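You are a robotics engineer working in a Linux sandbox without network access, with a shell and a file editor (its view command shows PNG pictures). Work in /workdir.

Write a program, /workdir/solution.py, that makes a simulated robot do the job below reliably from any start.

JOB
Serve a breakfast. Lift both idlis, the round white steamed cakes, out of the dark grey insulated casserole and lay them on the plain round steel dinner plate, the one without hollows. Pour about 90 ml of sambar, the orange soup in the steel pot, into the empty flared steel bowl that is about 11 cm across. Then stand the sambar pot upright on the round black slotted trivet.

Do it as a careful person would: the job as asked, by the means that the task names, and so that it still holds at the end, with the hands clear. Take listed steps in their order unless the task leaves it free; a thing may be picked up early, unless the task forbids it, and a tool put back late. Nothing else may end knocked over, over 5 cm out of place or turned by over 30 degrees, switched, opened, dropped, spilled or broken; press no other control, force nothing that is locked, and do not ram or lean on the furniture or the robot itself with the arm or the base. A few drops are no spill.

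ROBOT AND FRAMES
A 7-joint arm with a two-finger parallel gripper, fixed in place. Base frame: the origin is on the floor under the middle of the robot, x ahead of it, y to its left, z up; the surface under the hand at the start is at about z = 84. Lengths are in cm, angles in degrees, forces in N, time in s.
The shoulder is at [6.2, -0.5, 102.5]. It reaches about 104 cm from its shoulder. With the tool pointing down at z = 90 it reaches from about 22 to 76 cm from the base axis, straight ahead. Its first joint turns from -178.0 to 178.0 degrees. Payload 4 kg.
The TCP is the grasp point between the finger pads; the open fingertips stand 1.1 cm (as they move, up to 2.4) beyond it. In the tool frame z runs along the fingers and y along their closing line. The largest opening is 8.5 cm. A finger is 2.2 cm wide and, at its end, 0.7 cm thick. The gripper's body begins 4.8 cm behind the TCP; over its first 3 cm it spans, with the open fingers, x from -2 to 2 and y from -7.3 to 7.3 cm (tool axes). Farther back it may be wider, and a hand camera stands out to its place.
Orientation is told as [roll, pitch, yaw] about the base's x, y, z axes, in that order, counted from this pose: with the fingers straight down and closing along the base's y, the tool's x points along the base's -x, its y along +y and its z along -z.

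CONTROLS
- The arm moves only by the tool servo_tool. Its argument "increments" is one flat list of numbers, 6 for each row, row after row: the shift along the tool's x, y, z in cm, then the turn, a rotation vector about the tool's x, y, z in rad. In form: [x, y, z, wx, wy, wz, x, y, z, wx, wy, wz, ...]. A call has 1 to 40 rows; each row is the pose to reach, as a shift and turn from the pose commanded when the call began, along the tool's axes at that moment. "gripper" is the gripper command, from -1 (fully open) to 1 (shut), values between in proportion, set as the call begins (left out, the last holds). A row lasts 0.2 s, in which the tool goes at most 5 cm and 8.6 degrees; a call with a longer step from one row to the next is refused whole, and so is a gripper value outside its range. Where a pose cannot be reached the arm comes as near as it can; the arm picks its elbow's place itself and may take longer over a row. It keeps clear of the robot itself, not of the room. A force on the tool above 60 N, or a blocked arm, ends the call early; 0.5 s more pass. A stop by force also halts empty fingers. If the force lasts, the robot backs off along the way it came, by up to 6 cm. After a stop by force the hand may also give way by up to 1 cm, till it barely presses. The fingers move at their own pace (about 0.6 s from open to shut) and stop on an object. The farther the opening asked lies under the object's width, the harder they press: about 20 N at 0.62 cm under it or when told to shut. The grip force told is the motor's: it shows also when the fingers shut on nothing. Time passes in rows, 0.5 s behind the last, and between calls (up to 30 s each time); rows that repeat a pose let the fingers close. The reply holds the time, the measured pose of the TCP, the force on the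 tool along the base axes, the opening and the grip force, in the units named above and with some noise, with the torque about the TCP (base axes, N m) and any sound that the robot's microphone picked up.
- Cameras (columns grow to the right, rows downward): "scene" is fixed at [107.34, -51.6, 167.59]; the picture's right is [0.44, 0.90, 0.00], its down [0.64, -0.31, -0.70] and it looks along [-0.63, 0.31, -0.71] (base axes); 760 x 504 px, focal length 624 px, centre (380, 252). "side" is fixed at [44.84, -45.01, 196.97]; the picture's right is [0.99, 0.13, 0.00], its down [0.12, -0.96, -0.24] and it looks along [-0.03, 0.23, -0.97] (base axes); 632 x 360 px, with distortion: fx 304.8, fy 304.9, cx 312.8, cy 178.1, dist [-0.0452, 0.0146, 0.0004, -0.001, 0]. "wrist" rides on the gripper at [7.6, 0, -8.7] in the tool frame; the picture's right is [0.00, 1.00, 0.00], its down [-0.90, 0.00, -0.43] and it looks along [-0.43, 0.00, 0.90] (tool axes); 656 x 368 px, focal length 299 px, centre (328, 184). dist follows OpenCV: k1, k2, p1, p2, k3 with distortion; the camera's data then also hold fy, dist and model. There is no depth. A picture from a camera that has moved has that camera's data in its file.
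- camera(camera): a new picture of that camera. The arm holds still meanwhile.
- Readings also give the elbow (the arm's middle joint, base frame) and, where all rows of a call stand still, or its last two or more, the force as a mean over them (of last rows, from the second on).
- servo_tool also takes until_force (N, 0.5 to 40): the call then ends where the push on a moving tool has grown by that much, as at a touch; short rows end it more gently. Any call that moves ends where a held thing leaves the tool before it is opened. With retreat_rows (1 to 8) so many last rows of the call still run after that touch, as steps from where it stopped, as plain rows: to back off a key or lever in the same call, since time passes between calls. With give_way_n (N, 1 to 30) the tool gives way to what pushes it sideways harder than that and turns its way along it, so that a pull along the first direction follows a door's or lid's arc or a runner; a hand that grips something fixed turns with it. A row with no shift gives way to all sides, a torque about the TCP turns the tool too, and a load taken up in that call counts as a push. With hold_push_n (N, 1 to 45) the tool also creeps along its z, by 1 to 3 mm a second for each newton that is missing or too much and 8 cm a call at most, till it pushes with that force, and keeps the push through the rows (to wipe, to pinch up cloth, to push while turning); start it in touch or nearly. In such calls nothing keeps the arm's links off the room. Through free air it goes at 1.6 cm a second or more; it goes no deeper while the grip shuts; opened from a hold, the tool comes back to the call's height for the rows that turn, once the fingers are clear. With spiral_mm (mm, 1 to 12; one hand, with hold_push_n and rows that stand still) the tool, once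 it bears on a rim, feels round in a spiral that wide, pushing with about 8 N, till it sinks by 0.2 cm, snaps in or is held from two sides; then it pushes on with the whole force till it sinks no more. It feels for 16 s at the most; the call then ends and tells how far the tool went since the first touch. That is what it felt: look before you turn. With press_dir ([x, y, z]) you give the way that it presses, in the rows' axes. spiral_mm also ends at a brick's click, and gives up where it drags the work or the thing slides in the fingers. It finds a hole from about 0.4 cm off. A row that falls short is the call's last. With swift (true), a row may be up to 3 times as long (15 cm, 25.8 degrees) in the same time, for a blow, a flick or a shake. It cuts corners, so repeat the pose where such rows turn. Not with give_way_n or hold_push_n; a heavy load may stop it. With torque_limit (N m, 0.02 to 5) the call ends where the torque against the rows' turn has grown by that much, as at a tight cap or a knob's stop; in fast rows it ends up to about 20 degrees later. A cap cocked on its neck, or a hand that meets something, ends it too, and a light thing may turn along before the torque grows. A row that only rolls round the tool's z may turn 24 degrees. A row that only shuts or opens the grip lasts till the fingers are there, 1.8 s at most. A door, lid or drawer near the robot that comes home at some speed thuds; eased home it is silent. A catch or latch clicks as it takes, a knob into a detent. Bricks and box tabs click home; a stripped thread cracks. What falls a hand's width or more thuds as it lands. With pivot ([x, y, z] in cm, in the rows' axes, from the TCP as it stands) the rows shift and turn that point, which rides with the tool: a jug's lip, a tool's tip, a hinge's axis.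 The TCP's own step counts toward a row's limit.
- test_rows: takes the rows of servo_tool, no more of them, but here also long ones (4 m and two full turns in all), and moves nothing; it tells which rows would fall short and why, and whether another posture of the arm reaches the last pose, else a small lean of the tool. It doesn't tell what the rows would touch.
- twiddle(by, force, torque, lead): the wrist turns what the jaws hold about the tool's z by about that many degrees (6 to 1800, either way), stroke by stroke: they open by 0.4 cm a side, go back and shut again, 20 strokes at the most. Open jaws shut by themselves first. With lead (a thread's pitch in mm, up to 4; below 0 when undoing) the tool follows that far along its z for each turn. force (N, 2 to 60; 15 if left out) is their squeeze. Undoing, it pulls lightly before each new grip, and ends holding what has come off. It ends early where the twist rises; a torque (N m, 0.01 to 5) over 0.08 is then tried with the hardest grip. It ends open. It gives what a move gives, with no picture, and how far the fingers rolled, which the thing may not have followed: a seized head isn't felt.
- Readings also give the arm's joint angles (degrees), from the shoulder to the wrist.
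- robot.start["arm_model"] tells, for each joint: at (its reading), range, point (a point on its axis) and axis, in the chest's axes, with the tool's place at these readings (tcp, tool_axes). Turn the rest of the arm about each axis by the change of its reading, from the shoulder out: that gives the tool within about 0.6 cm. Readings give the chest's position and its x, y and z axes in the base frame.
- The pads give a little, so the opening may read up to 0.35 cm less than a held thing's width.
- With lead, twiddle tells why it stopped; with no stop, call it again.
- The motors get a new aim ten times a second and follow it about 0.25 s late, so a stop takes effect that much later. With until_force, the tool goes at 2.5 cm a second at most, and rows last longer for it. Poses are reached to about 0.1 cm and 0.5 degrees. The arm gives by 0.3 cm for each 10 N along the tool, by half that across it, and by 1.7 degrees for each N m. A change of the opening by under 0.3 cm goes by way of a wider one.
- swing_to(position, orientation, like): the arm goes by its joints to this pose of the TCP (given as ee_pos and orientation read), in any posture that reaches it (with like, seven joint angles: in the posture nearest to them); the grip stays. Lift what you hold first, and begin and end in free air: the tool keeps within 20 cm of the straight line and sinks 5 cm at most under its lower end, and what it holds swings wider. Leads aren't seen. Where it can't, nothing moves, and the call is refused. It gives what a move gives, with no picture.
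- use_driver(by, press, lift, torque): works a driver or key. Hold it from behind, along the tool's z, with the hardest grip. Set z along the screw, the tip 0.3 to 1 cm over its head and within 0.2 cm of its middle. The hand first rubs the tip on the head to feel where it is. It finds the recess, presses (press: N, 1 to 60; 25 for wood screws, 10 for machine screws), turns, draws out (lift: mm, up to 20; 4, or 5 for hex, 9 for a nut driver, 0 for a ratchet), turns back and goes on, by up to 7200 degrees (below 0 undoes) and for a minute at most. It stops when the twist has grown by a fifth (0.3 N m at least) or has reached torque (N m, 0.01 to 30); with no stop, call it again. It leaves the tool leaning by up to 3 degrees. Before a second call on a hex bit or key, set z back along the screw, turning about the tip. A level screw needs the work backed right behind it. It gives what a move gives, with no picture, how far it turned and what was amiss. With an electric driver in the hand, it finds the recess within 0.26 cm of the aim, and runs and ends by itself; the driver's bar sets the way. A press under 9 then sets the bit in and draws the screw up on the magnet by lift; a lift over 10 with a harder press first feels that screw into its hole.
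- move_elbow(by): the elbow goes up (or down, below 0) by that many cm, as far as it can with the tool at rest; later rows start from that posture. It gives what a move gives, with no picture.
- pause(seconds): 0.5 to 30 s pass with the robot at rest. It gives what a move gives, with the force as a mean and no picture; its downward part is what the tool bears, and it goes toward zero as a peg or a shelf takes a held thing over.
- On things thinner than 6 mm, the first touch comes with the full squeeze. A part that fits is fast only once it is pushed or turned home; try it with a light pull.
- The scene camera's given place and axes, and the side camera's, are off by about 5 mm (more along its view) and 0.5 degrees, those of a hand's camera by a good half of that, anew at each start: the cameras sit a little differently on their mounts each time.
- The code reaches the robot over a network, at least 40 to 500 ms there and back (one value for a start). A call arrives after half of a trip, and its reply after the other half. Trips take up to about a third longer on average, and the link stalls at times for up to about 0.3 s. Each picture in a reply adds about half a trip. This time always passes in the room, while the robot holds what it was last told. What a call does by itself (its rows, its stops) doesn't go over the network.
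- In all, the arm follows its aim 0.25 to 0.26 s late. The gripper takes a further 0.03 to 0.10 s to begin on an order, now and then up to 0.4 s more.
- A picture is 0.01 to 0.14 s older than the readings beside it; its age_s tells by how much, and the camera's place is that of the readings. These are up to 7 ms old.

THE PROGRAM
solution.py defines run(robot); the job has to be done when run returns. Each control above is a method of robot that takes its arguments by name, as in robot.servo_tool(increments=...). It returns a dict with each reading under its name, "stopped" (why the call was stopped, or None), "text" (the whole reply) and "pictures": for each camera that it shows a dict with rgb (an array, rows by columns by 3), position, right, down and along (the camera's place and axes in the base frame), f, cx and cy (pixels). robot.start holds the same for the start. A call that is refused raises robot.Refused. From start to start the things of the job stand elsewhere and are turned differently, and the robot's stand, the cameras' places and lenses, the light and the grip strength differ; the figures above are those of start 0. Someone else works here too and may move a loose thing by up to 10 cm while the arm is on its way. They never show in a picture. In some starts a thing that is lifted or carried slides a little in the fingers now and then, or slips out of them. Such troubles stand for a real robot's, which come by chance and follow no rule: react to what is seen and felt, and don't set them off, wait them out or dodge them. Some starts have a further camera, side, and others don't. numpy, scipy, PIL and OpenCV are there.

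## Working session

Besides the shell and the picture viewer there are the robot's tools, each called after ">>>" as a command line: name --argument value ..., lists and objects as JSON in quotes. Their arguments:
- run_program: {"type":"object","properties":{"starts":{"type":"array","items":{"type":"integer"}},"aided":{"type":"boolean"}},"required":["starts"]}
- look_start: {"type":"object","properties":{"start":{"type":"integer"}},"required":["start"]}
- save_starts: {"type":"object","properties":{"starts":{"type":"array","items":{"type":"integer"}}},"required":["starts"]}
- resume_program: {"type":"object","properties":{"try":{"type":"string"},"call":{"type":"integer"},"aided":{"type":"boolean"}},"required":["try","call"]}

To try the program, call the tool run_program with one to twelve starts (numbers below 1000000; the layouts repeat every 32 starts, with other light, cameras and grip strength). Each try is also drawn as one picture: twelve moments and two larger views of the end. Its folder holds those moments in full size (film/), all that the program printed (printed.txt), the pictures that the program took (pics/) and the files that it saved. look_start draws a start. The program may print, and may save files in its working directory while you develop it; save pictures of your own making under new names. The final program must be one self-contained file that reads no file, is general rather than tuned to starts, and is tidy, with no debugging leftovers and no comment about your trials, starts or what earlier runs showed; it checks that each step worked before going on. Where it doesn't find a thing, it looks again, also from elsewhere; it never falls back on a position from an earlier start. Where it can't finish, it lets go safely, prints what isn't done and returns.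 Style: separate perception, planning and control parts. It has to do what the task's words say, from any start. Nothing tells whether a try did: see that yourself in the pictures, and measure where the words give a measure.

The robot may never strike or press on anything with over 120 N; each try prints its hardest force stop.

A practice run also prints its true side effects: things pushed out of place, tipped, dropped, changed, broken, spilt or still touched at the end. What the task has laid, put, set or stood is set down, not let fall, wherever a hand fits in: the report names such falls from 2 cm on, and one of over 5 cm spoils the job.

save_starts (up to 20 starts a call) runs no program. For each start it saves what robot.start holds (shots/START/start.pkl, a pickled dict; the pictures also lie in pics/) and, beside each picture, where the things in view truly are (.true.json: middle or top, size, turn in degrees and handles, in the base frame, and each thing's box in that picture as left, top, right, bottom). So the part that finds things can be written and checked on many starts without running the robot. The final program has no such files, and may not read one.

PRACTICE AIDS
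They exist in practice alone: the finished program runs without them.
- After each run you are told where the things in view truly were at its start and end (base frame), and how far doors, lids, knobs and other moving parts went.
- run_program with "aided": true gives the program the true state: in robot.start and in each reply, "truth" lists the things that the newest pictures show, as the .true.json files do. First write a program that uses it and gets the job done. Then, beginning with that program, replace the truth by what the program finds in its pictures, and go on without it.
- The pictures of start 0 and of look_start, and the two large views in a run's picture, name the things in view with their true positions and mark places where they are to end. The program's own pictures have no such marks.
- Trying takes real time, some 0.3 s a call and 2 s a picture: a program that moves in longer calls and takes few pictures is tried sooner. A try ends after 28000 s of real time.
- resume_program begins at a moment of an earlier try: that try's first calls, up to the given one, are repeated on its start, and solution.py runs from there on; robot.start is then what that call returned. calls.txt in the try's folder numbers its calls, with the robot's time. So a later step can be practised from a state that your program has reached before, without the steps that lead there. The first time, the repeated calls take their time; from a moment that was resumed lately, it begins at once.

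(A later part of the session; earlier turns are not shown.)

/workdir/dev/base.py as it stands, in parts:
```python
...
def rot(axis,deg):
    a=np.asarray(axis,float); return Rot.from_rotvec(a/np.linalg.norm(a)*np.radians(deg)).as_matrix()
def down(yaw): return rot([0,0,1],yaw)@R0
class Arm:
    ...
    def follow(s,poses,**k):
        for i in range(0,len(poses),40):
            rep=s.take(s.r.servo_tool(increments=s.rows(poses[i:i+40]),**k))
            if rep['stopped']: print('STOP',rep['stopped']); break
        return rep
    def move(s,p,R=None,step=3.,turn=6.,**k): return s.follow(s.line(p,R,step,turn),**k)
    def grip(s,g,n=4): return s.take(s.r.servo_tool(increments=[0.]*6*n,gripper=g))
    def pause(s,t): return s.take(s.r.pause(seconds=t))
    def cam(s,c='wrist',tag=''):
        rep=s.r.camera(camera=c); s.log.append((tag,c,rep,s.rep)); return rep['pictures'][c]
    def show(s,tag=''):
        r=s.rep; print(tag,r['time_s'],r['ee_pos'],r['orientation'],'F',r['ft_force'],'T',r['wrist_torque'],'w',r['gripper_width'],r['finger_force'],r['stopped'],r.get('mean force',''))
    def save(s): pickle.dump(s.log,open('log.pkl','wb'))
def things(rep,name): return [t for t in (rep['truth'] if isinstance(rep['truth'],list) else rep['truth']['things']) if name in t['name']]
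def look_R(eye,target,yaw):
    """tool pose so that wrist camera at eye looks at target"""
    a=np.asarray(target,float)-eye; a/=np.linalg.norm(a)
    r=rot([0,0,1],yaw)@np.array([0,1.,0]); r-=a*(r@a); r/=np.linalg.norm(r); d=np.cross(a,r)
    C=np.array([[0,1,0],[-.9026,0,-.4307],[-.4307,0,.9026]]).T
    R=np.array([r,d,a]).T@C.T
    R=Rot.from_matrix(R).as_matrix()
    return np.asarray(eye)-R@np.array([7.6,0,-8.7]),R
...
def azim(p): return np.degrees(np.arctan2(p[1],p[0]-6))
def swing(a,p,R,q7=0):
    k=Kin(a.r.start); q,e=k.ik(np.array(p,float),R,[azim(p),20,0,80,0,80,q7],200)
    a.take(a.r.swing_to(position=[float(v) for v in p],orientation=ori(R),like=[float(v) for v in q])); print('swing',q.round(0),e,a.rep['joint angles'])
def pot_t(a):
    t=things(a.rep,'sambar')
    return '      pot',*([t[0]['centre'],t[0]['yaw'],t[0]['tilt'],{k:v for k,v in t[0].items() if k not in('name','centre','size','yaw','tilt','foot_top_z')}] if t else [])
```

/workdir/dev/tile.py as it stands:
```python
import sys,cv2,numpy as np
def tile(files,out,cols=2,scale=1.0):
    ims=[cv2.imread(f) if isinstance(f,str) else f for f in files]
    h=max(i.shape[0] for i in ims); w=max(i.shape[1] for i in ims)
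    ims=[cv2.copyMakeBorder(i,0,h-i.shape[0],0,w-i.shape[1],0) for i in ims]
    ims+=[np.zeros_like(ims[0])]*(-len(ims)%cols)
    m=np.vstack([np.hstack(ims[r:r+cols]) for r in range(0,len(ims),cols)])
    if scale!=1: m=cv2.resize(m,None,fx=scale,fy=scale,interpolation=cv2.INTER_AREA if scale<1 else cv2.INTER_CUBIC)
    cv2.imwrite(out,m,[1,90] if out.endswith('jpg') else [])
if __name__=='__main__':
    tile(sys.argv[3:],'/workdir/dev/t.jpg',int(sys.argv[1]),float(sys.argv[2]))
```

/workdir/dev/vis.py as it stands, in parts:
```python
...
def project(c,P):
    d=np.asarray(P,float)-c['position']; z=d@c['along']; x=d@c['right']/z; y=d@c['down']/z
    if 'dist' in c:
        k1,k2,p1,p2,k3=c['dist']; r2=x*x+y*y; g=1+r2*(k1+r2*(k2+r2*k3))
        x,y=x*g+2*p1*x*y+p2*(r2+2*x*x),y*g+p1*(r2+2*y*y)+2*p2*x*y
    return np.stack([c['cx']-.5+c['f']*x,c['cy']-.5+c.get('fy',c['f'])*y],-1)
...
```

```bash
cd /workdir; head -24 runs/006*/printed.txt | cut -c1-200
```

```text
swing [-14.   1.  -2.  86.   0.  93.  12.] 0.0012323311088658603 [-31.2, 1.7, -19.9, 85.8, 0.7, 92.7, 11.4]
at 3.2 12 14.4 [37.43, -5.7, 91.52] [-12.0, 0.2, 179.9] F [0.5, -0.1, 0.2] T [0.0, 0.0, -0.04] w 4.33 0.0 None 
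shut 16.5 [37.39, -5.61, 91.49] [-11.3, 0.3, -180.0] F [-1.1, 2.9, 0.6] T [-0.48, 0.0, 0.0] w 1.03 25.4 None [-0.34, 2.04, 0.22]
('      pot', [38.3, 2.6, 89.5], -105.0, 0, {})
up 21.1 [37.38, -5.95, 97.51] [-12.0, 0.4, 179.9] F [1.1, 0.1, -9.3] T [-0.77, 0.09, -0.01] w 1.03 25.7 None [0.19, -0.11, -9.29]
('      pot', [38.3, 2.2, 95.6], -105.0, 1, {})
tilt 27.6 [37.6, -5.96, 109.56] [17.8, 0.4, -179.9] F [-0.4, -0.3, -9.4] T [-0.6, 0.07, -0.02] w 1.03 25.5 None [-0.07, -0.2, -9.07]
('      pot', [38.5, 0.2, 103.8], -107.0, 29, {})
tilt 32.4 [37.66, -5.88, 109.62] [42.7, 0.3, -179.7] F [0.0, 0.4, -9.1] T [-0.31, 0.05, -0.04] w 1.03 25.2 None [-0.2, -0.01, -8.76]
('      pot', [38.5, -2.7, 101.8], -113.0, 54, {})
back 38.9 [37.55, -5.91, 109.61] [-11.5, 0.3, 180.0] F [0.7, 0.1, -8.9] T [-0.68, 0.07, -0.02] w 1.01 24.7 None 
('      pot', [38.4, 2.3, 107.6], -105.0, 0, {})
down 43.6 [37.46, -5.87, 91.49] [-11.9, 0.3, 180.0] F [0.0, 0.4, -6.9] T [-0.63, 0.08, -0.06] w 1.01 25.5 None 
('      pot', [38.3, 2.3, 89.5], -105.0, 1, {})
at 4.0 12 51.4 [38.41, -5.51, 90.6] [-11.9, -0.2, 180.0] F [1.0, -1.4, 0.6] T [-0.01, -0.04, 0.0] w 4.25 0.1 None 
shut 53.4 [38.45, -5.62, 90.55] [-10.7, -0.2, 179.9] F [-0.2, -1.5, 0.4] T [-0.76, -0.03, 0.01] w 0.98 25.2 None [0.03, -1.47, -0.03]
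('      pot', [38.4, 2.5, 89.6], -105.0, 1, {})
up 58.1 [38.42, -5.87, 96.64] [-12.0, 0.0, -179.9] F [0.6, -0.6, -8.3] T [-0.69, 0.0, 0.01] w 0.98 25.3 None [-0.29, -0.08, -8.71]
('      pot', [38.4, 2.3, 95.8], -105.0, 2, {})
tilt 64.7 [38.49, -5.82, 108.67] [18.0, -0.1, -179.9] F [-0.4, 0.4, -8.7] T [-0.65, 0.0, -0.03] w 0.98 26.1 None [-0.33, -0.12, -8.79]
('      pot', [38.5, 0.8, 103.9], -107.0, 28, {})
tilt 69.5 [38.5, -5.83, 108.66] [42.7, -0.4, 179.9] F [0.2, -0.4, -8.0] T [-0.39, 0.0, 0.0] w 0.98 25.3 None [-0.16, 0.2, -8.53]
('      pot', [38.5, -1.8, 101.5], -113.0, 52, {})
back 75.8 [38.53, -5.88, 108.62] [-11.5, 0.2, -179.8] F [-0.1, -0.6, -8.4] T [-0.67, -0.01, -0.02] w 0.98 25.5 None 
```

```bash
cd /workdir
cat > solution.py <<'E'
import sys,os
sys.path.insert(0,'/workdir/dev')
from base import *
def idl(a): return [(t['centre'],round(float(np.linalg.norm(np.subtract(t['corners'][0],t['corners'][2]))),1),round(float(np.linalg.norm(np.subtract(t['corners'][1],t['corners'][3]))),1),t['top_z'],{k:v for k,v in t.items() if k not in ('name','centre','corners','top_z')}) for t in things(a.rep,'idli') if t['name']=='idli']
def G(w): return 1-2*w/8.5
def run(robot):
    a=Arm(robot)
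    I=sorted([np.array(t['centre']) for t in things(robot.start,'idli') if t['name']=='idli'],key=lambda p:-p[1])
    plate=np.array([t for t in things(robot.start,'steel plate') if 'top' in t][0]['top'])
    a.move([a.p[0],a.p[1],120])
    swing(a,[50,-25,115],down(160))
    for i,(yaw,w) in enumerate(((90,6.6),(153,6.0))):
        c=I[i]; R=down(yaw)
        a.move([c[0],c[1],103],R); a.cam('wrist')
        a.move([c[0],c[1],90.5],R); a.cam('wrist'); a.move([c[0],c[1],87.2],step=.5,until_force=4); a.show('at'); print(idl(a))
        a.grip(G(w),6); a.show('shut'); print(idl(a)); a.cam('wrist')
        a.move(a.p+[0,0,3],step=.5); a.pause(2); a.show('up'); print(idl(a))
        a.move([c[0],c[1],102]); a.cam('wrist')
        t=plate+[0,4.3*(1-2*i)*-1,0]
        R=down(150)
        a.move([t[0],t[1],102],R,step=2); a.show('over'); print(idl(a))
        a.move([t[0],t[1],88]); a.move([t[0],t[1],85.5],step=.3,until_force=2); a.show('down'); print(idl(a))
        a.grip(-1,5); a.move(a.p+[0,0,5],step=1); a.move([t[0],t[1],104]); a.cam('wrist'); print(idl(a))
    a.save()
E
```

```text
(no output)
```

>>> run_program --starts '[22]' --aided true

```text
start 22: the program ran to its end; ended at 70 s after 38 calls; force stops 0; side effects: none; picture: runs/007_start22/film.png
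truly, at the start (base frame, cm): idli middle [65.9, -24.6, 86.5]; steel plate top [33.9, -53.4, 84.1], turned 102.0 degrees; idli middle [65.7, -33.5, 86.5]; sambar pot middle [37.5, 2.4, 89.4], turned -99.0 degrees; flared coffee bowl middle [53.5, 26.5, 86.7], turned -165.0 degrees; trivet top [36.0, -19.0, 85.8], turned -90.0 degrees; trivet middle [36.0, -19.0, 84.9], turned -90.0 degrees; steel plate middle [33.9, -53.4, 85.1], turned 102.0 degrees
truly, at the end (base frame, cm): idli middle [65.7, -24.9, 86.5]; steel plate top [33.9, -53.4, 84.1], turned 102.0 degrees; idli middle [65.2, -33.2, 86.5]; sambar pot middle [37.5, 2.4, 89.4], turned -99.0 degrees; flared coffee bowl middle [53.5, 26.5, 86.7], turned -165.0 degrees; trivet top [36.0, -19.0, 85.8], turned -90.0 degrees; steel plate middle [33.9, -53.4, 85.1], turned 102.0 degrees; trivet middle [36.0, -19.0, 84.9], turned -90.0 degrees; insulated casserole middle [65.7, -29.1, 89.5], turned -90.0 degrees; casserole lid middle [66.5, -73.0, 86.9], turned -90.0 degrees
, 0.01, 0.03]
[([65.9, -24.6, 86.5], 7.1, 7.1, 87.8, {}), ([65.7, -33.5, 86.5], 6.7, 7.4, 87.7, {})]
up 22.1 [65.86, -24.69, 90.17] [0.0, 0.1, 89.8] F [-0.5, 0.1, 0.2] T [-0.01, 0.03, -0.02] w 6.59 0.1 None [-0.08, -0.05, -0.01]
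[([65.7, -24.9, 86.5], 7.2, 7.4, 87.8, {}), ([65.7, -33.5, 86.5], 6.7, 7.4, 87.7, {})]
over 29.0 [33.97, -57.75, 101.62] [-0.3, 0.1, 150.1] F [0.4, 0.6, 0.2] T [-0.04, -0.01, -0.01] w 6.59 0.0 None 
[([65.7, -24.9, 86.5], 7.2, 7.4, 87.8, {}), ([65.7, -33.5, 86.5], 6.7, 7.4, 87.7, {})]
STOP stopped in row 9: the force on the tool changed by as much as was asked; the commanded pose now lies on the row's line, as far along as the tool got
down 32.9 [33.88, -57.77, 86.04] [-0.2, 0.1, 150.0] F [1.3, -0.3, 0.3] T [-0.03, 0.03, 0.04] w 6.59 0.1 stopped in row 9: the force on the tool changed by as much as was asked; the commanded pose now lies on the row's line, as far along as the tool got 
[([65.7, -24.9, 86.5], 7.2, 7.4, 87.8, {}), ([65.7, -33.5, 86.5], 6.7, 7.4, 87.7, {})]
[([65.7, -24.9, 86.5], 7.2, 7.4, 87.8, {}), ([65.7, -33.5, 86.5], 6.7, 7.4, 87.7, {})]
at 48.6 [65.8, -33.58, 87.15] [-0.1, 0.2, 152.9] F [0.9, -0.6, 0.5] T [-0.02, 0.01, 0.03] w 8.47 0.2 None 
[([65.7, -24.9, 86.5], 7.2, 7.4, 87.8, {}), ([65.7, -33.5, 86.5], 6.7, 7.4, 87.7, {})]
shut 50.8 [65.82, -33.56, 87.12] [0.1, 0.0, 152.9] F [0.2, -0.3, 1.1] T [-0.03, 0.0, 0.03] w 5.99 0.7 None [0.21, -0.02, -0.02]
[([65.7, -24.9, 86.5], 7.2, 7.4, 87.8, {}), ([65.7, -33.5, 86.5], 6.7, 6.9, 87.7, {})]
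up 55.2 [65.85, -33.55, 90.23] [0.1, 0.0, 152.9] F [0.4, 0.6, -0.4] T [-0.04, -0.01, -0.02] w 5.99 0.1 None [0.12, -0.13, 0.03]
[([65.7, -24.9, 86.5], 7.2, 7.4, 87.8, {}), ([65.2, -33.2, 86.5], 6.6, 7.2, 87.7, {})]
over 61.5 [33.78, -49.16, 101.97] [-0.2, 0.1, 150.3] F [0.0, -0.4, 0.2] T [-0.02, 0.01, 0.0] w 5.99 0.0 None 
[([65.7, -24.9, 86.5], 7.2, 7.4, 87.8, {}), ([65.2, -33.2, 86.5], 6.6, 7.2, 87.7, {})]
STOP stopped in row 9: the force on the tool changed by as much as was asked; the commanded pose now lies on the row's line, as far along as the tool got
down 65.4 [33.81, -49.19, 86.18] [-0.1, 0.0, 150.3] F [0.2, 0.4, 1.2] T [-0.01, 0.02, -0.01] w 5.99 0.1 stopped in row 9: the force on the tool changed by as much as was asked; the commanded pose now lies on the row's line, as far along as the tool got 
[([65.7, -24.9, 86.5], 7.2, 7.4, 87.8, {}), ([65.2, -33.2, 86.5], 6.6, 7.2, 87.7, {})]
[([65.7, -24.9, 86.5], 7.2, 7.4, 87.8, {}), ([65.2, -33.2, 86.5], 6.6, 7.2, 87.7, {})]
```

```bash
cd /workdir; head -5 runs/007*/printed.txt | cut -c1-200;  python3 dev/tile.py 3 .7 $(ls runs/007*/pics/*wrist.png | tail -10)
```

```text
swing [-30.  28.  -1.  50.   1. 102.   9.] 0.00945853115375803 [-30.1, 28.2, -1.2, 50.2, 0.8, 101.7, 9.1]
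at 15.5 [65.88, -24.63, 87.15] [0.1, 0.1, 90.3] F [-0.3, -0.3, 0.2] T [-0.02, -0.01, 0.0] w 8.52 0.1 None 
[([65.9, -24.6, 86.5], 7.4, 7.4, 87.8, {}), ([65.7, -33.5, 86.5], 6.7, 7.4, 87.7, {})]
shut 17.6 [65.92, -24.65, 87.19] [0.0, 0.1, 89.8] F [-0.4, -0.4, -0.2] T [0.03, -0.02, -0.02] w 6.59 0.4 None [0.21, 0.01, 0.03]
[([65.9, -24.6, 86.5], 7.1, 7.1, 87.8, {}), ([65.7, -33.5, 86.5], 6.7, 7.4, 87.7, {})]
```

View /workdir/dev/t.jpg

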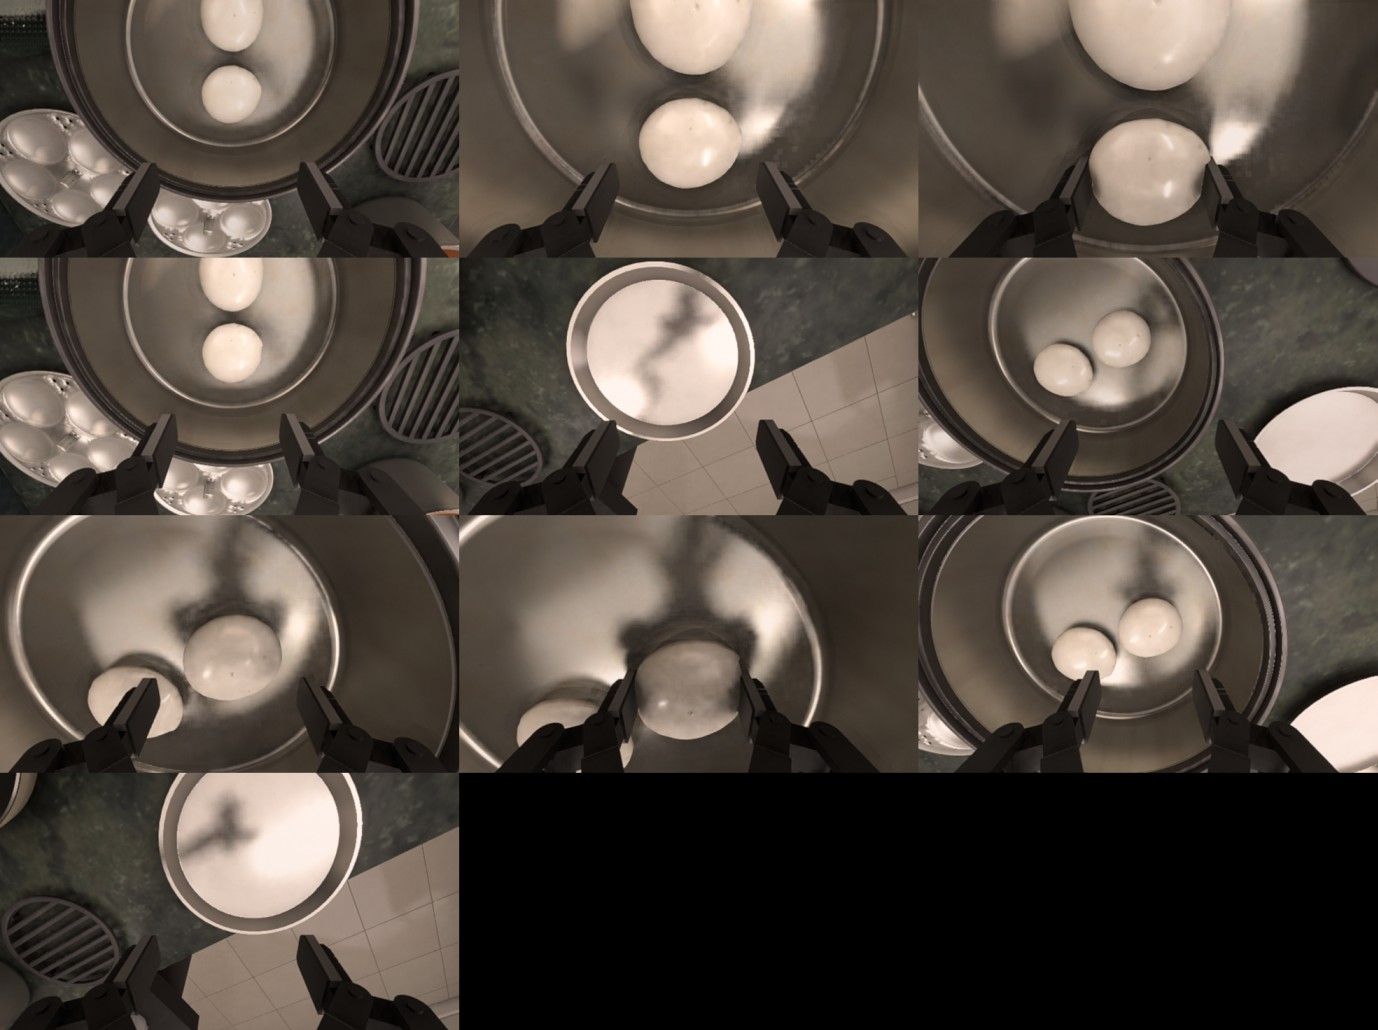

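```bash
cd /workdir; cat >> dev/base.py <<'E'
def idl(a): return [(t['centre'],round(float(np.linalg.norm(np.subtract(t['corners'][0],t['corners'][2]))),1),round(float(np.linalg.norm(np.subtract(t['corners'][1],t['corners'][3]))),1),t['top_z'],*[(k,v) for k,v in t.items() if k not in ('name','centre','corners','top_z')]) for t in things(a.rep,'idli') if t['name']=='idli']
def G(w): return 1-2*w/8.5
E
cat > solution.py <<'E'
import sys,os
sys.path.insert(0,'/workdir/dev')
from base import *
def run(robot):
    a=Arm(robot)
    a.move([a.p[0],a.p[1],120])
    swing(a,[50,-25,115],down(160))
    R=down(90)
    a.move([65,-25,103],R); a.cam('wrist')
    for w in (5.6,5.0,4.4,3.6):
        c=max([np.array(t['centre']) for t in things(a.rep,'idli') if t['name']=='idli'],key=lambda p:p[1])
        a.move([c[0],c[1],90.5],R); a.move([c[0],c[1],87.35],step=.7)
        a.grip(G(w),8); r=a.rep; print(w,'shut',r['gripper_width'],r['finger_force'],r['mean force'],idl(a)); a.cam('wrist')
        a.move(a.p+[0,0,4],step=.5); r=a.pause(3); print('   up',r['gripper_width'],r['finger_force'],r['mean force'],idl(a)); a.cam('wrist')
        a.move(a.p-[0,0,3.9],step=.5); a.grip(-1,5); a.move(a.p+[0,0,4],step=1); a.cam('wrist'); print('   rel',idl(a))
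    a.save()
E
```

```text
(no output)
```

>>> run_program --starts '[22]' --aided true

```text
start 22: the program ran to its end; ended at 82 s after 48 calls; force stops 0; side effects: none; picture: runs/008_start22/film.png
truly, at the start (base frame, cm): idli middle [65.9, -24.6, 86.5]; steel plate top [33.9, -53.4, 84.1], turned 102.0 degrees; idli middle [65.7, -33.5, 86.5]; sambar pot middle [37.5, 2.4, 89.4], turned -99.0 degrees; flared coffee bowl middle [53.5, 26.5, 86.7], turned -165.0 degrees; trivet top [36.0, -19.0, 85.8], turned -90.0 degrees; trivet middle [36.0, -19.0, 84.9], turned -90.0 degrees; steel plate middle [33.9, -53.4, 85.1], turned 102.0 degrees
truly, at the end (base frame, cm): idli middle [66.5, -24.7, 86.5]; steel plate top [33.9, -53.4, 84.1], turned 102.0 degrees; idli middle [66.1, -33.6, 86.5]; sambar pot middle [37.5, 2.4, 89.4], turned -99.0 degrees; flared coffee bowl middle [53.5, 26.5, 86.7], turned -165.0 degrees; trivet top [36.0, -19.0, 85.8], turned -90.0 degrees; insulated casserole middle [66.1, -29.2, 89.5], turned -91.0 degrees; small idli plate middle [69.6, -2.1, 86.2], turned -90.0 degrees; large idli plate middle [91.1, -11.1, 86.2], turned -90.0 degrees; batter pot middle [91.6, -39.2, 91.9], turned -90.0 degrees; trivet middle [36.0, -19.0, 84.9], turned -90.0 degrees; steel plate middle [33.9, -53.4, 85.1], turned 102.0 degrees
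swing [-30.  28.  -1.  50.   1. 102.   9.] 0.00945853115375803 [-30.3, 28.2, -1.3, 50.2, 0.8, 101.8, 9.3]
5.6 shut 5.63 0.4 [-0.03, -0.1, 0.05] [([65.9, -24.6, 86.5], 7.0, 6.9, 87.8), ([65.7, -33.5, 86.5], 6.7, 7.4, 87.7)]
   up 5.63 0.1 [-0.08, -0.19, -0.43] [([65.9, -24.6, 89.1], 7.1, 7.1, 90.3), ([65.7, -33.5, 86.5], 6.7, 7.4, 87.7)]
   rel [([66.0, -24.6, 86.5], 6.8, 7.4, 87.8), ([65.7, -33.5, 86.5], 6.7, 7.4, 87.7)]
5.0 shut 4.84 1.2 [-0.09, -0.1, 0.05] [([66.0, -24.6, 86.5], 6.9, 6.9, 87.8), ([65.7, -33.5, 86.5], 6.7, 7.4, 87.7)]
   up 4.84 1.0 [0.01, 0.0, -0.36] [([66.1, -24.6, 89.5], 6.9, 6.9, 90.7), ([65.7, -33.5, 86.5], 6.7, 7.4, 87.7)]
   rel [([66.1, -24.6, 86.5], 7.1, 7.1, 87.8), ([65.7, -33.5, 86.5], 6.7, 7.4, 87.7)]
4.4 shut 4.33 2.3 [0.09, 0.03, 0.33] [([66.2, -24.6, 86.5], 7.1, 7.0, 87.9), ([65.7, -33.5, 86.5], 6.7, 7.4, 87.7)]
   up 4.28 1.7 [0.04, -0.02, -0.4] [([66.2, -24.7, 89.6], 7.1, 7.1, 90.8), ([65.7, -33.5, 86.5], 6.7, 7.4, 87.7)]
   rel [([66.3, -24.6, 86.5], 7.0, 7.1, 87.8), ([65.7, -33.5, 86.5], 6.7, 7.4, 87.7)]
3.6 shut 3.66 2.4 [-0.26, -0.14, 3.18] [([66.5, -24.7, 86.6], 7.0, 6.9, 88.0), ([66.1, -33.6, 86.5], 6.8, 7.3, 87.7)]
   up 3.66 2.1 [-0.03, 0.02, -0.33] [([66.4, -24.7, 90.1], 6.9, 7.0, 91.3), ([66.1, -33.6, 86.5], 6.8, 7.3, 87.7)]
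   rel [([66.5, -24.7, 86.5], 7.1, 7.1, 87.8), ([66.1, -33.6, 86.5], 6.8, 7.3, 87.7)]
```

```bash
cd /workdir; python3 dev/tile.py 3 .6 $(ls runs/008*/pics/*wrist.png | tail -12)
```

```text
(no output)
```

View /workdir/dev/t.jpg

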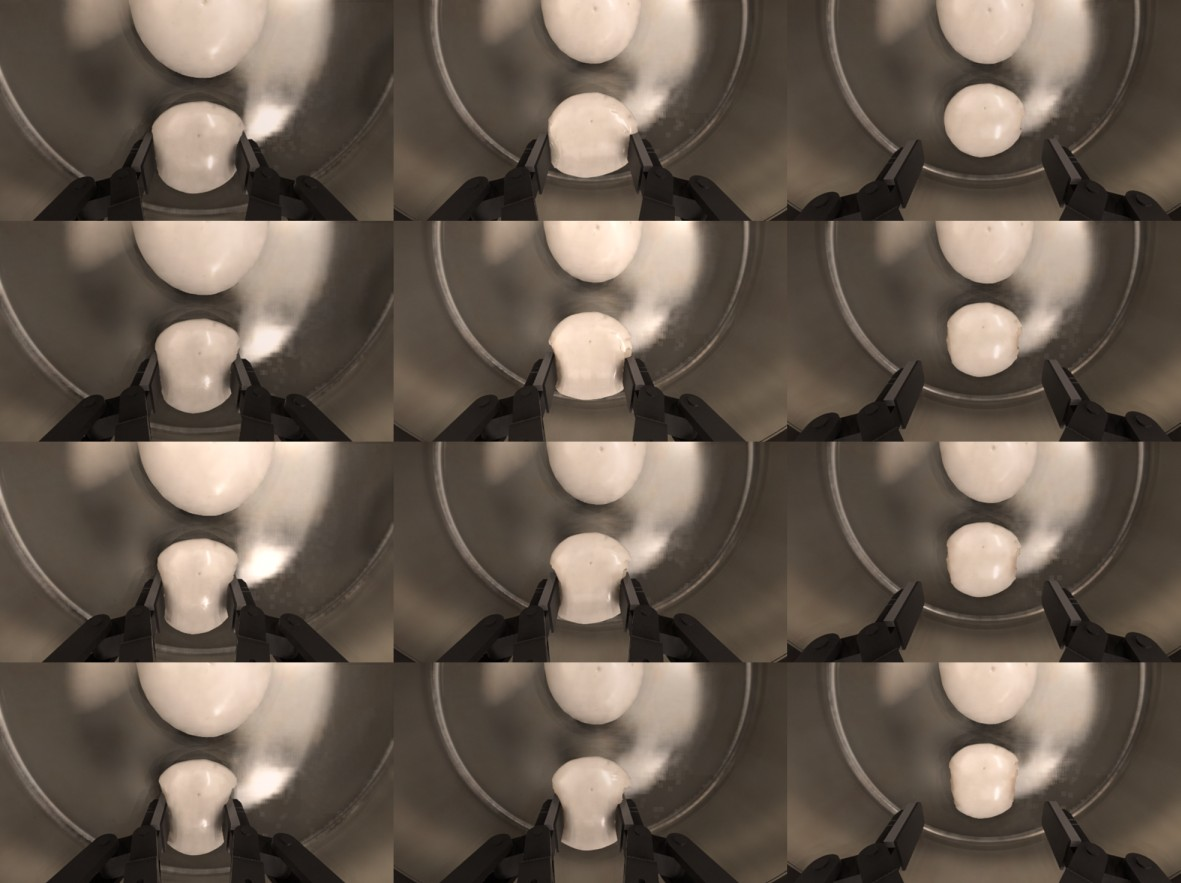

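```bash
cd /workdir
cat > solution.py <<'E'
import sys,os
sys.path.insert(0,'/workdir/dev')
from base import *
Z=np.array([0,0,1.])
def run(robot):
    a=Arm(robot)
    pot=np.array(things(robot.start,'sambar')[0]['centre']); bowl=np.array(things(robot.start,'flared')[0]['centre'])
    a.move([a.p[0],a.p[1],120])
    swing(a,[pot[0],pot[1]-9,115],down(180+azim(pot)))
    print('empty',a.pause(8)['mean force'])
    az=azim(pot); d=rot(Z,az)@[0,1,0]; ax=np.cross(Z,d)
    R=rot(ax,-12)@down(180+az)
    g=np.array([pot[0],pot[1],94.6])-8.9*d+3.3*R[:,2]
    a.move(g-R[:,2]*8,R,gripper=0.0); a.move(g,step=1,until_force=8)
    a.grip(1,6); a.show('shut'); print(pot_t(a)); a.cam('wrist','shut')
    # pot frame: origin rim centre, x toward lip
    Rp=np.array([d,np.cross(Z,d),Z]).T; c=np.array([pot[0],pot[1],94.9])
    tR=Rp.T@a.R; tp=Rp.T@(a.p-c)
    a.move(a.p+[0,0,3],step=.5); w0=a.pause(15)['mean force']; print('full',w0,pot_t(a)); a.cam('wrist','up')
    az=azim(bowl); d=rot(Z,az)@[0,1,0]; ax=np.cross(Z,d)
    def pose(th,lip):
        Rq=rot(ax,th)@np.array([d,np.cross(Z,d),Z]).T
        return lip-9.7*Rq[:,0]+Rq@tp,Rq@tR
    def lip(th):
        return np.array([bowl[0],bowl[1],np.interp(th,[0,20,30,40,46],[102,98.5,96.3,94,92.7])])-2*d
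    a.move(a.p+[0,0,4.5],step=1); a.move(*pose(0,lip(0)),step=1.5,turn=3); a.cam('wrist','over')
    a.follow([pose(t,lip(t)) for t in np.arange(1.5,42.1,1.5)]); print(42,a.pause(8)['mean force'],pot_t(a)); a.cam('wrist','42'); a.cam('scene')
    th=42
    for t in (45,47,49,51,53,55,57):
        a.follow([pose(x,lip(x)) for x in np.linspace(th,t,5)[1:]]); th=t
        a.cam('scene')
        m=[a.pause(4)['mean force'][2] for _ in range(3)]
        print(t,np.round(100*(np.array(m)-w0[2])),a.rep['wrist_torque'],pot_t(a))
        if np.mean(m[1:])-w0[2]>.85: break
    a.cam('wrist','end'); a.cam('scene')
    a.follow([pose(t,lip(t)) for t in np.linspace(th,0,35)[1:]])
    print('after',a.pause(15)['mean force'],pot_t(a)); a.cam('wrist','after')
    tv=np.array([t for t in things(robot.start,'trivet') if 'top' in t][0]['top'])
    az=azim(tv); d=rot(Z,az)@[0,1,0]; ax=np.cross(Z,d)
    mid=np.array([42,3,102.]); 
    a.move(*pose(0,tv+9.7*d+[0,0,16.2]),step=1.5,turn=3); a.cam('wrist','trivet')
    a.move(*pose(0,tv+9.7*d+[0,0,12]),step=1); a.move(*pose(0,tv+9.7*d+[0,0,10.3]),step=.2,until_force=6); a.show('down'); print(pot_t(a))
    a.grip(0,5); a.move(a.p-a.R[:,2]*9); a.move(a.p+[0,0,5],gripper=-1)
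    p,R=look_R(bowl+[0,0,20],bowl,180+azim(bowl)); a.move([p[0],p[1],108],R); a.move(p,R); a.cam('wrist','bowl')
    a.save()
E
```

```text
(no output)
```

>>> run_program --starts '[22]' --aided true

```text
start 22: the program ran to its end; ended at 124 s after 37 calls; force stops 0; side effects: none; picture: runs/009_start22/film.png
truly, at the start (base frame, cm): idli middle [65.9, -24.6, 86.5]; steel plate top [33.9, -53.4, 84.1], turned 102.0 degrees; idli middle [65.7, -33.5, 86.5]; sambar pot middle [37.5, 2.4, 89.4], turned -99.0 degrees; flared coffee bowl middle [53.5, 26.5, 86.7], turned -165.0 degrees; trivet top [36.0, -19.0, 85.8], turned -90.0 degrees; trivet middle [36.0, -19.0, 84.9], turned -90.0 degrees; steel plate middle [33.9, -53.4, 85.1], turned 102.0 degrees
truly, at the end (base frame, cm): idli middle [65.9, -24.6, 86.5]; steel plate top [33.9, -53.4, 84.1], turned 102.0 degrees; idli middle [65.7, -33.5, 86.5]; sambar pot middle [36.2, -18.7, 91.2], turned -137.0 degrees; flared coffee bowl middle [54.0, 28.7, 86.7], turned -154.0 degrees; trivet top [36.0, -19.0, 85.8], turned -90.0 degrees; top drawer middle [46.2, 42.5, 71.5], slid to 0.0 (shut 0.0, open 46.5); small idli plate middle [69.6, -2.1, 86.2], turned -90.0 degrees; water bowl middle [62.0, 60.0, 87.2], turned -90.0 degrees
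truly, parts that move: top drawer slides from 0 (shut) to 465 (open) mm: 0 at the start, 0 to 0 on the way, 0 at the end
swing [-15.   1.  -3.  86.   0.  93.  16.] 0.0012843215533161006 [-31.3, 1.8, -19.8, 85.7, 0.6, 92.8, 15.7]
empty [-0.03, 0.04, 0.05]
shut 25.2 [38.05, -5.7, 91.36] [-10.9, 0.0, -175.3] F [0.7, -0.4, -0.2] T [-0.54, 0.0, 0.0] w 0.96 25.1 None [0.03, 0.23, -0.04]
('      pot', [37.7, 2.5, 89.5], -100.0, 0, {})
full [-0.09, -0.02, -9.12] ('      pot', [37.7, 2.3, 92.7], -100.0, 1, {})
42 [-0.48, -1.4, 2.45] ('      pot', [59.6, 14.3, 92.9], -79.0, 35, {})
45 [704. 692. 680.] [0.3, 0.12, 0.05] ('      pot', [59.5, 14.4, 92.9], -79.0, 35, {})
after [2.3, -4.65, 3.76] ('      pot', [59.1, 15.2, 90.9], -74.0, 14, {})
STOP stopped in row 4: the force on the tool changed by as much as was asked; the commanded pose now lies on the row's line, as far along as the tool got
down 113.6 [31.79, -25.76, 94.79] [-10.5, 0.7, 148.1] F [1.9, 1.1, 0.3] T [-0.2, 0.04, -0.04] w 1.24 25.3 stopped in row 4: the force on the tool changed by as much as was asked; the commanded pose now lies on the row's line, as far along as the tool got 
('      pot', [36.2, -18.7, 91.2], -137.0, 0, {})
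```

```bash
cd /workdir; cat > dev/a3.py <<'E'
import sys; sys.path.insert(0,'/workdir/dev')
from base import *; from vis import *; from tile import tile
L=pickle.load(open(sys.argv[1]+'/log.pkl','rb')); out=[]
W=[rep['pictures'][c]['rgb'][:,:,::-1] for t,c,rep,r in L if c=='wrist']
S=[(rep['pictures'][c],r) for t,c,rep,r in L if c=='scene']
tile(W,'dev/t.jpg',3,.6)
for c,r in S:
    u=project(c,[53.5,26.5,89]).astype(int)
    out+=[cv2.resize(c['rgb'][max(0,u[1]-60):u[1]+60,u[0]-70:u[0]+50,::-1],None,fx=2,fy=2,interpolation=2)]
tile(out,'dev/t2.jpg',5,1)
E
python3 dev/a3.py runs/009*
```

```text
(no output)
```

View /workdir/dev/t.jpg

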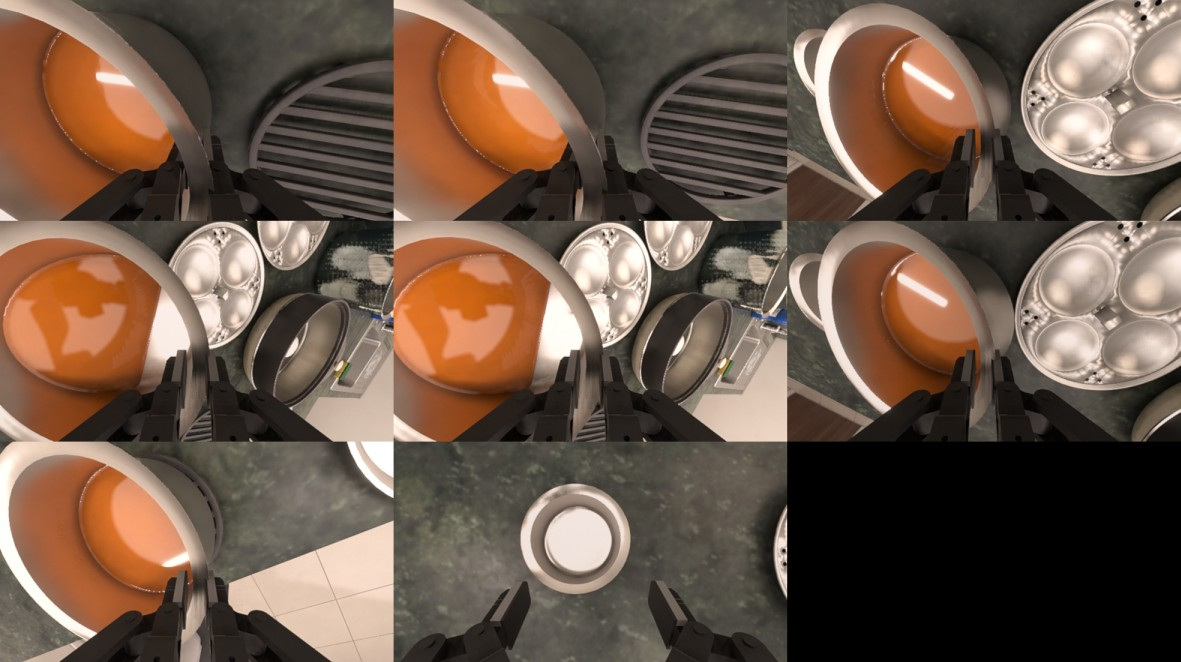

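```bash
cd /workdir; cat > solution.py <<'E'
import sys,os
sys.path.insert(0,'/workdir/dev')
from base import *
Z=np.array([0,0,1.])
def run(robot):
    a=Arm(robot)
    pot=np.array(things(robot.start,'sambar')[0]['centre'])
    a.move([a.p[0],a.p[1],120])
    swing(a,[pot[0],pot[1]-9,115],down(180+azim(pot)))
    az=azim(pot); d=rot(Z,az)@[0,1,0]; ax=np.cross(Z,d)
    R=rot(ax,-12)@down(180+az)
    g=np.array([pot[0],pot[1],94.6])-8.9*d+3.3*R[:,2]
    a.move(g-R[:,2]*8,R,gripper=0.0); a.move(g,step=1,until_force=8)
    a.grip(1,6); a.cam('wrist','shut')
    last=None
    def log(tag,force=False):
        nonlocal last
        t=things(a.rep,'sambar')[0]; rel=a.R.T@(np.array(t['centre'])-a.p); r=a.rep
        if force or last is None or np.linalg.norm(rel-last)>.25:
            print(tag,r['time_s'],'z',r['ee_pos'][2],rel.round(1),t['tilt'],'w',r['gripper_width'],r['finger_force'],r['ft_force'],r['wrist_torque'],r['stopped']); last=rel
    log('shut')
    for i in range(3): a.move(a.p+[0,0,1],step=.5); log('lift')
    for i in range(5): a.pause(2); log('pause')
    for i in range(5): a.move(a.p+[0,0,1],step=.5); log('lift2')
    for k in range(3):
        for s in (1,1,1,-1,-1,-1): a.move(a.p+s*5*d,step=1.5); log('carry%d'%k)
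    for i in range(5): a.pause(2); log('pause')
    log('end',True)
E
```

```text
(no output)
```

>>> run_program --starts '[22,0,1,2,3,5]' --aided true

```text
start 22: the program ran to its end; ended at 77 s after 42 calls; force stops 0; side effects: sambar pot is still touched; picture: runs/010_start22/film.png
truly, at the start (base frame, cm): idli middle [65.9, -24.6, 86.5]; steel plate top [33.9, -53.4, 84.1], turned 102.0 degrees; idli middle [65.7, -33.5, 86.5]; sambar pot middle [37.5, 2.4, 89.4], turned -99.0 degrees; flared coffee bowl middle [53.5, 26.5, 86.7], turned -165.0 degrees; trivet top [36.0, -19.0, 85.8], turned -90.0 degrees; trivet middle [36.0, -19.0, 84.9], turned -90.0 degrees; steel plate middle [33.9, -53.4, 85.1], turned 102.0 degrees
truly, at the end (base frame, cm): idli middle [65.9, -24.6, 86.5]; steel plate top [33.9, -53.4, 84.1], turned 102.0 degrees; idli middle [65.7, -33.5, 86.5]; sambar pot middle [37.8, 2.4, 96.3], turned -101.0 degrees; flared coffee bowl middle [53.5, 26.5, 86.7], turned -165.0 degrees; trivet top [36.0, -19.0, 85.8], turned -90.0 degrees; trivet middle [36.0, -19.0, 84.9], turned -90.0 degrees; small idli plate middle [69.6, -2.1, 86.2], turned -90.0 degrees; insulated casserole middle [65.7, -29.1, 89.5], turned -90.0 degrees
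swing [-15.   1.  -3.  86.   0.  93.  16.] 0.0012843215533161006 [-31.3, 1.8, -19.9, 85.7, 0.6, 92.8, 15.7]
shut 16.7 z 91.33 [ 0.5 -7.7  3.3] 0 w 0.94 25.8 [2.1, -1.6, -0.5] [-0.66, 0.01, 0.01] None
lift 17.9 z 92.35 [ 0.4 -7.6  3.8] 1 w 0.99 25.9 [-1.1, -1.0, -9.9] [-0.67, -0.07, -0.03] None
carry0 43.0 z 99.35 [ 0.4 -7.4  4.4] 1 w 1.07 25.6 [0.6, 0.0, -10.3] [-0.79, -0.04, 0.0] None
carry2 62.9 z 99.52 [ 0.5 -7.3  4.7] 1 w 1.12 25.6 [0.0, 0.1, -9.8] [-0.76, -0.05, -0.01] None
end 77.2 z 99.35 [ 0.4 -7.4  4.7] 1 w 1.12 24.6 [0.0, -0.3, -10.1] [-0.75, -0.02, -0.01] None

start 0: the program ran to its end; ended at 86 s after 42 calls; force stops 0; side effects: sambar pot is still touched; picture: runs/010_start0/film.png
truly, at the start (base frame, cm): idli middle [70.9, -24.6, 86.5]; steel plate top [41.4, -58.0, 84.1], turned 86.0 degrees; idli middle [70.7, -33.5, 86.5]; sambar pot middle [49.9, 4.3, 89.4], turned 94.0 degrees; flared coffee bowl middle [51.5, 31.7, 86.7], turned 25.0 degrees; trivet top [37.1, -19.6, 85.8], turned 5.0 degrees
truly, at the end (base frame, cm): idli middle [70.9, -24.6, 86.5]; steel plate top [41.4, -58.0, 84.1], turned 86.0 degrees; idli middle [70.7, -33.5, 86.5]; sambar pot middle [50.1, 4.3, 97.5], turned 92.0 degrees; flared coffee bowl middle [51.5, 31.7, 86.7], turned 25.0 degrees; trivet top [37.1, -19.6, 85.8], turned 5.0 degrees; trivet middle [37.1, -19.6, 84.9], turned 5.0 degrees; small idli plate middle [74.6, -2.1, 86.2], turned -90.0 degrees; insulated casserole middle [70.7, -29.1, 89.5], turned -90.0 degrees
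swing [-8. 18. -2. 66.  1. 96. 11.] 0.00015946399826909612 [-7.1, 18.0, -1.4, 65.7, 0.4, 96.5, 11.4]
shut 17.1 z 91.38 [ 0.  -7.8  3.4] 0 w 1.28 17.5 [0.5, -1.8, 0.2] [-0.74, -0.06, -0.02] None
carry2 70.2 z 99.44 [ 0.1 -7.7  3.6] 1 w 1.33 17.1 [-0.5, 0.0, -9.2] [-0.76, -0.05, -0.01] None
end 85.7 z 99.49 [ 0.1 -7.7  3.7] 0 w 1.37 16.7 [-0.3, -0.3, -10.0] [-0.73, -0.06, 0.03] None

start 1: the program ran to its end; ended at 84 s after 42 calls; force stops 0; side effects: sambar pot is still touched; picture: runs/010_start1/film.png
truly, at the start (base frame, cm): idli middle [65.9, -24.6, 86.5]; steel plate top [37.3, -46.8, 84.1], turned 180.0 degrees; idli middle [65.7, -33.5, 86.5]; sambar pot middle [37.2, 6.9, 89.4], turned 90.0 degrees; flared coffee bowl middle [41.4, 45.3, 86.7], turned 97.0 degrees; trivet top [38.6, -19.1, 85.8], turned 167.0 degrees
truly, at the end (base frame, cm): idli middle [65.9, -24.6, 86.5]; steel plate top [37.3, -46.8, 84.1], turned 180.0 degrees; idli middle [65.7, -33.5, 86.5]; sambar pot middle [37.4, 7.0, 97.6], turned 87.0 degrees; flared coffee bowl middle [41.4, 45.3, 86.7], turned 97.0 degrees; trivet top [38.6, -19.1, 85.8], turned 167.0 degrees; trivet middle [38.6, -19.1, 84.9], turned 167.0 degrees; small idli plate middle [69.6, -2.1, 86.2], turned -90.0 degrees; insulated casserole middle [65.7, -29.1, 89.5], turned -90.0 degrees
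swing [-7. -0. -3. 88. -0. 93. 17.] 0.001985375564506724 [2.4, -0.3, 6.5, 87.7, 0.0, 92.7, 16.7]
shut 17.1 z 91.42 [ 0.4 -7.7  3.4] 0 w 0.94 18.6 [-0.2, 1.9, -0.5] [-0.5, -0.08, -0.03] None
end 83.4 z 99.54 [ 0.3 -7.6  3.6] 0 w 1.07 18.2 [0.0, 0.4, -8.8] [-0.74, -0.14, 0.02] None

start 2: the program ran to its end; ended at 76 s after 42 calls; force stops 0; side effects: sambar pot is still touched; picture: runs/010_start2/film.png
truly, at the start (base frame, cm): idli middle [60.9, -19.6, 86.5]; steel plate top [29.6, -44.4, 84.1], turned -104.0 degrees; idli middle [60.7, -28.5, 86.5]; sambar pot middle [37.6, 11.1, 89.4], turned 77.0 degrees; flared coffee bowl middle [55.4, 32.5, 86.7], turned 165.0 degrees; trivet top [25.5, -13.5, 85.8], turned -171.0 degrees; trivet middle [25.5, -13.5, 84.9], turned -171.0 degrees; small idli plate middle [64.6, 2.9, 86.2], turned -90.0 degrees
truly, at the end (base frame, cm): idli middle [60.9, -19.6, 86.5]; steel plate top [29.6, -44.4, 84.1], turned -104.0 degrees; idli middle [60.7, -28.5, 86.5]; sambar pot middle [37.8, 11.1, 97.6], turned 75.0 degrees; flared coffee bowl middle [55.4, 32.5, 86.7], turned 165.0 degrees; trivet top [25.5, -13.5, 85.8], turned -171.0 degrees; trivet middle [25.5, -13.5, 84.9], turned -171.0 degrees; small idli plate middle [64.6, 2.9, 86.2], turned -90.0 degrees; insulated casserole middle [60.7, -24.1, 89.5], turned -90.0 degrees
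swing [ 1.  0. -2. 87.  0. 93. 16.] 0.0016444695611180207 [20.0, -0.4, 16.5, 87.9, 0.1, 92.2, 15.7]
shut 15.9 z 91.36 [ 0.2 -7.7  3.5] 0 w 1.28 18.0 [-0.4, -0.7, 0.4] [-0.66, 0.11, 0.05] None
end 75.8 z 99.4 [ 0.2 -7.7  3.5] 1 w 1.27 17.8 [0.0, -0.2, -8.7] [-0.7, -0.2, 0.03] None

start 3: the program ran to its end; ended at 87 s after 42 calls; force stops 0; side effects: sambar pot is still touched; picture: runs/010_start3/film.png
truly, at the start (base frame, cm): idli middle [65.9, -24.6, 86.5]; steel plate top [34.3, -43.1, 84.1], turned 0.0 degrees; idli middle [65.7, -33.5, 86.5]; sambar pot middle [44.5, 4.2, 89.4], turned -82.0 degrees; flared coffee bowl middle [39.9, 29.6, 86.7], turned -19.0 degrees; trivet top [37.9, -18.6, 85.8], turned -172.0 degrees; trivet middle [37.9, -18.6, 84.9], turned -172.0 degrees; steel plate middle [34.3, -43.1, 85.1], turned 0.0 degrees
truly, at the end (base frame, cm): idli middle [65.9, -24.6, 86.5]; steel plate top [34.3, -43.1, 84.1], turned 0.0 degrees; idli middle [65.7, -33.5, 86.5]; sambar pot middle [44.1, 4.3, 97.7], turned -79.0 degrees; flared coffee bowl middle [39.9, 29.6, 86.7], turned -19.0 degrees; trivet top [37.9, -18.6, 85.8], turned -172.0 degrees; trivet middle [37.9, -18.6, 84.9], turned -172.0 degrees; small idli plate middle [69.6, -2.1, 86.2], turned -90.0 degrees; insulated casserole middle [65.7, -29.1, 89.5], turned -90.0 degrees; steel plate middle [34.3, -43.1, 85.1], turned 0.0 degrees
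swing [-9. 10. -3. 76.  0. 94. 13.] 0.00011014778485080447 [-9.4, 10.5, -2.7, 75.7, 0.5, 94.1, 12.8]
shut 18.4 z 91.2 [-0.3 -7.7  3.4] 0 w 1.34 33.2 [-0.2, 3.3, 0.8] [-0.44, 0.05, -0.01] None
end 86.6 z 99.34 [-0.3 -7.7  3.3] 1 w 1.34 32.5 [-1.3, 0.3, -9.4] [-0.74, -0.09, 0.03] None

start 5: the program ran to its end; ended at 77 s after 42 calls; force stops 0; side effects: sambar pot is still touched; picture: runs/010_start5/film.png
truly, at the start (base frame, cm): idli middle [60.9, -24.6, 86.5]; steel plate top [33.0, -44.0, 84.1], turned -90.0 degrees; idli middle [60.7, -33.5, 86.5]; sambar pot middle [27.6, 5.6, 89.4], turned 65.0 degrees; flared coffee bowl middle [24.2, 47.2, 86.7], turned -72.0 degrees; trivet top [31.0, -19.0, 85.8], turned -90.0 degrees; small idli plate middle [64.6, -2.1, 86.2], turned -90.0 degrees; trivet middle [31.0, -19.0, 84.9], turned -90.0 degrees; insulated casserole middle [60.7, -29.1, 89.5], turned -90.0 degrees
truly, at the end (base frame, cm): idli middle [60.9, -24.6, 86.5]; steel plate top [33.0, -44.0, 84.1], turned -90.0 degrees; idli middle [60.7, -33.5, 86.5]; sambar pot middle [28.5, 5.8, 97.6], turned 60.0 degrees; flared coffee bowl middle [24.2, 47.2, 86.7], turned -72.0 degrees; trivet top [31.0, -19.0, 85.8], turned -90.0 degrees; trivet middle [31.0, -19.0, 84.9], turned -90.0 degrees; small idli plate middle [64.6, -2.1, 86.2], turned -90.0 degrees; insulated casserole middle [60.7, -29.1, 89.5], turned -90.0 degrees; steel plate middle [33.0, -44.0, 85.1], turned -90.0 degrees
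swing [-12. -13.  -2.  98.  -0.  95.  25.] 0.0005476158983072616 [-12.7, -12.8, -2.5, 98.4, -0.5, 94.6, 24.8]
shut 16.2 z 91.5 [ 0.7 -7.6  3.5] 0 w 0.99 37.9 [0.1, 2.8, 0.3] [-0.39, -0.06, 0.0] None
end 76.6 z 99.57 [ 0.8 -7.6  3.6] 1 w 0.99 37.6 [-0.5, -0.3, -9.7] [-0.73, -0.09, 0.03] None
```

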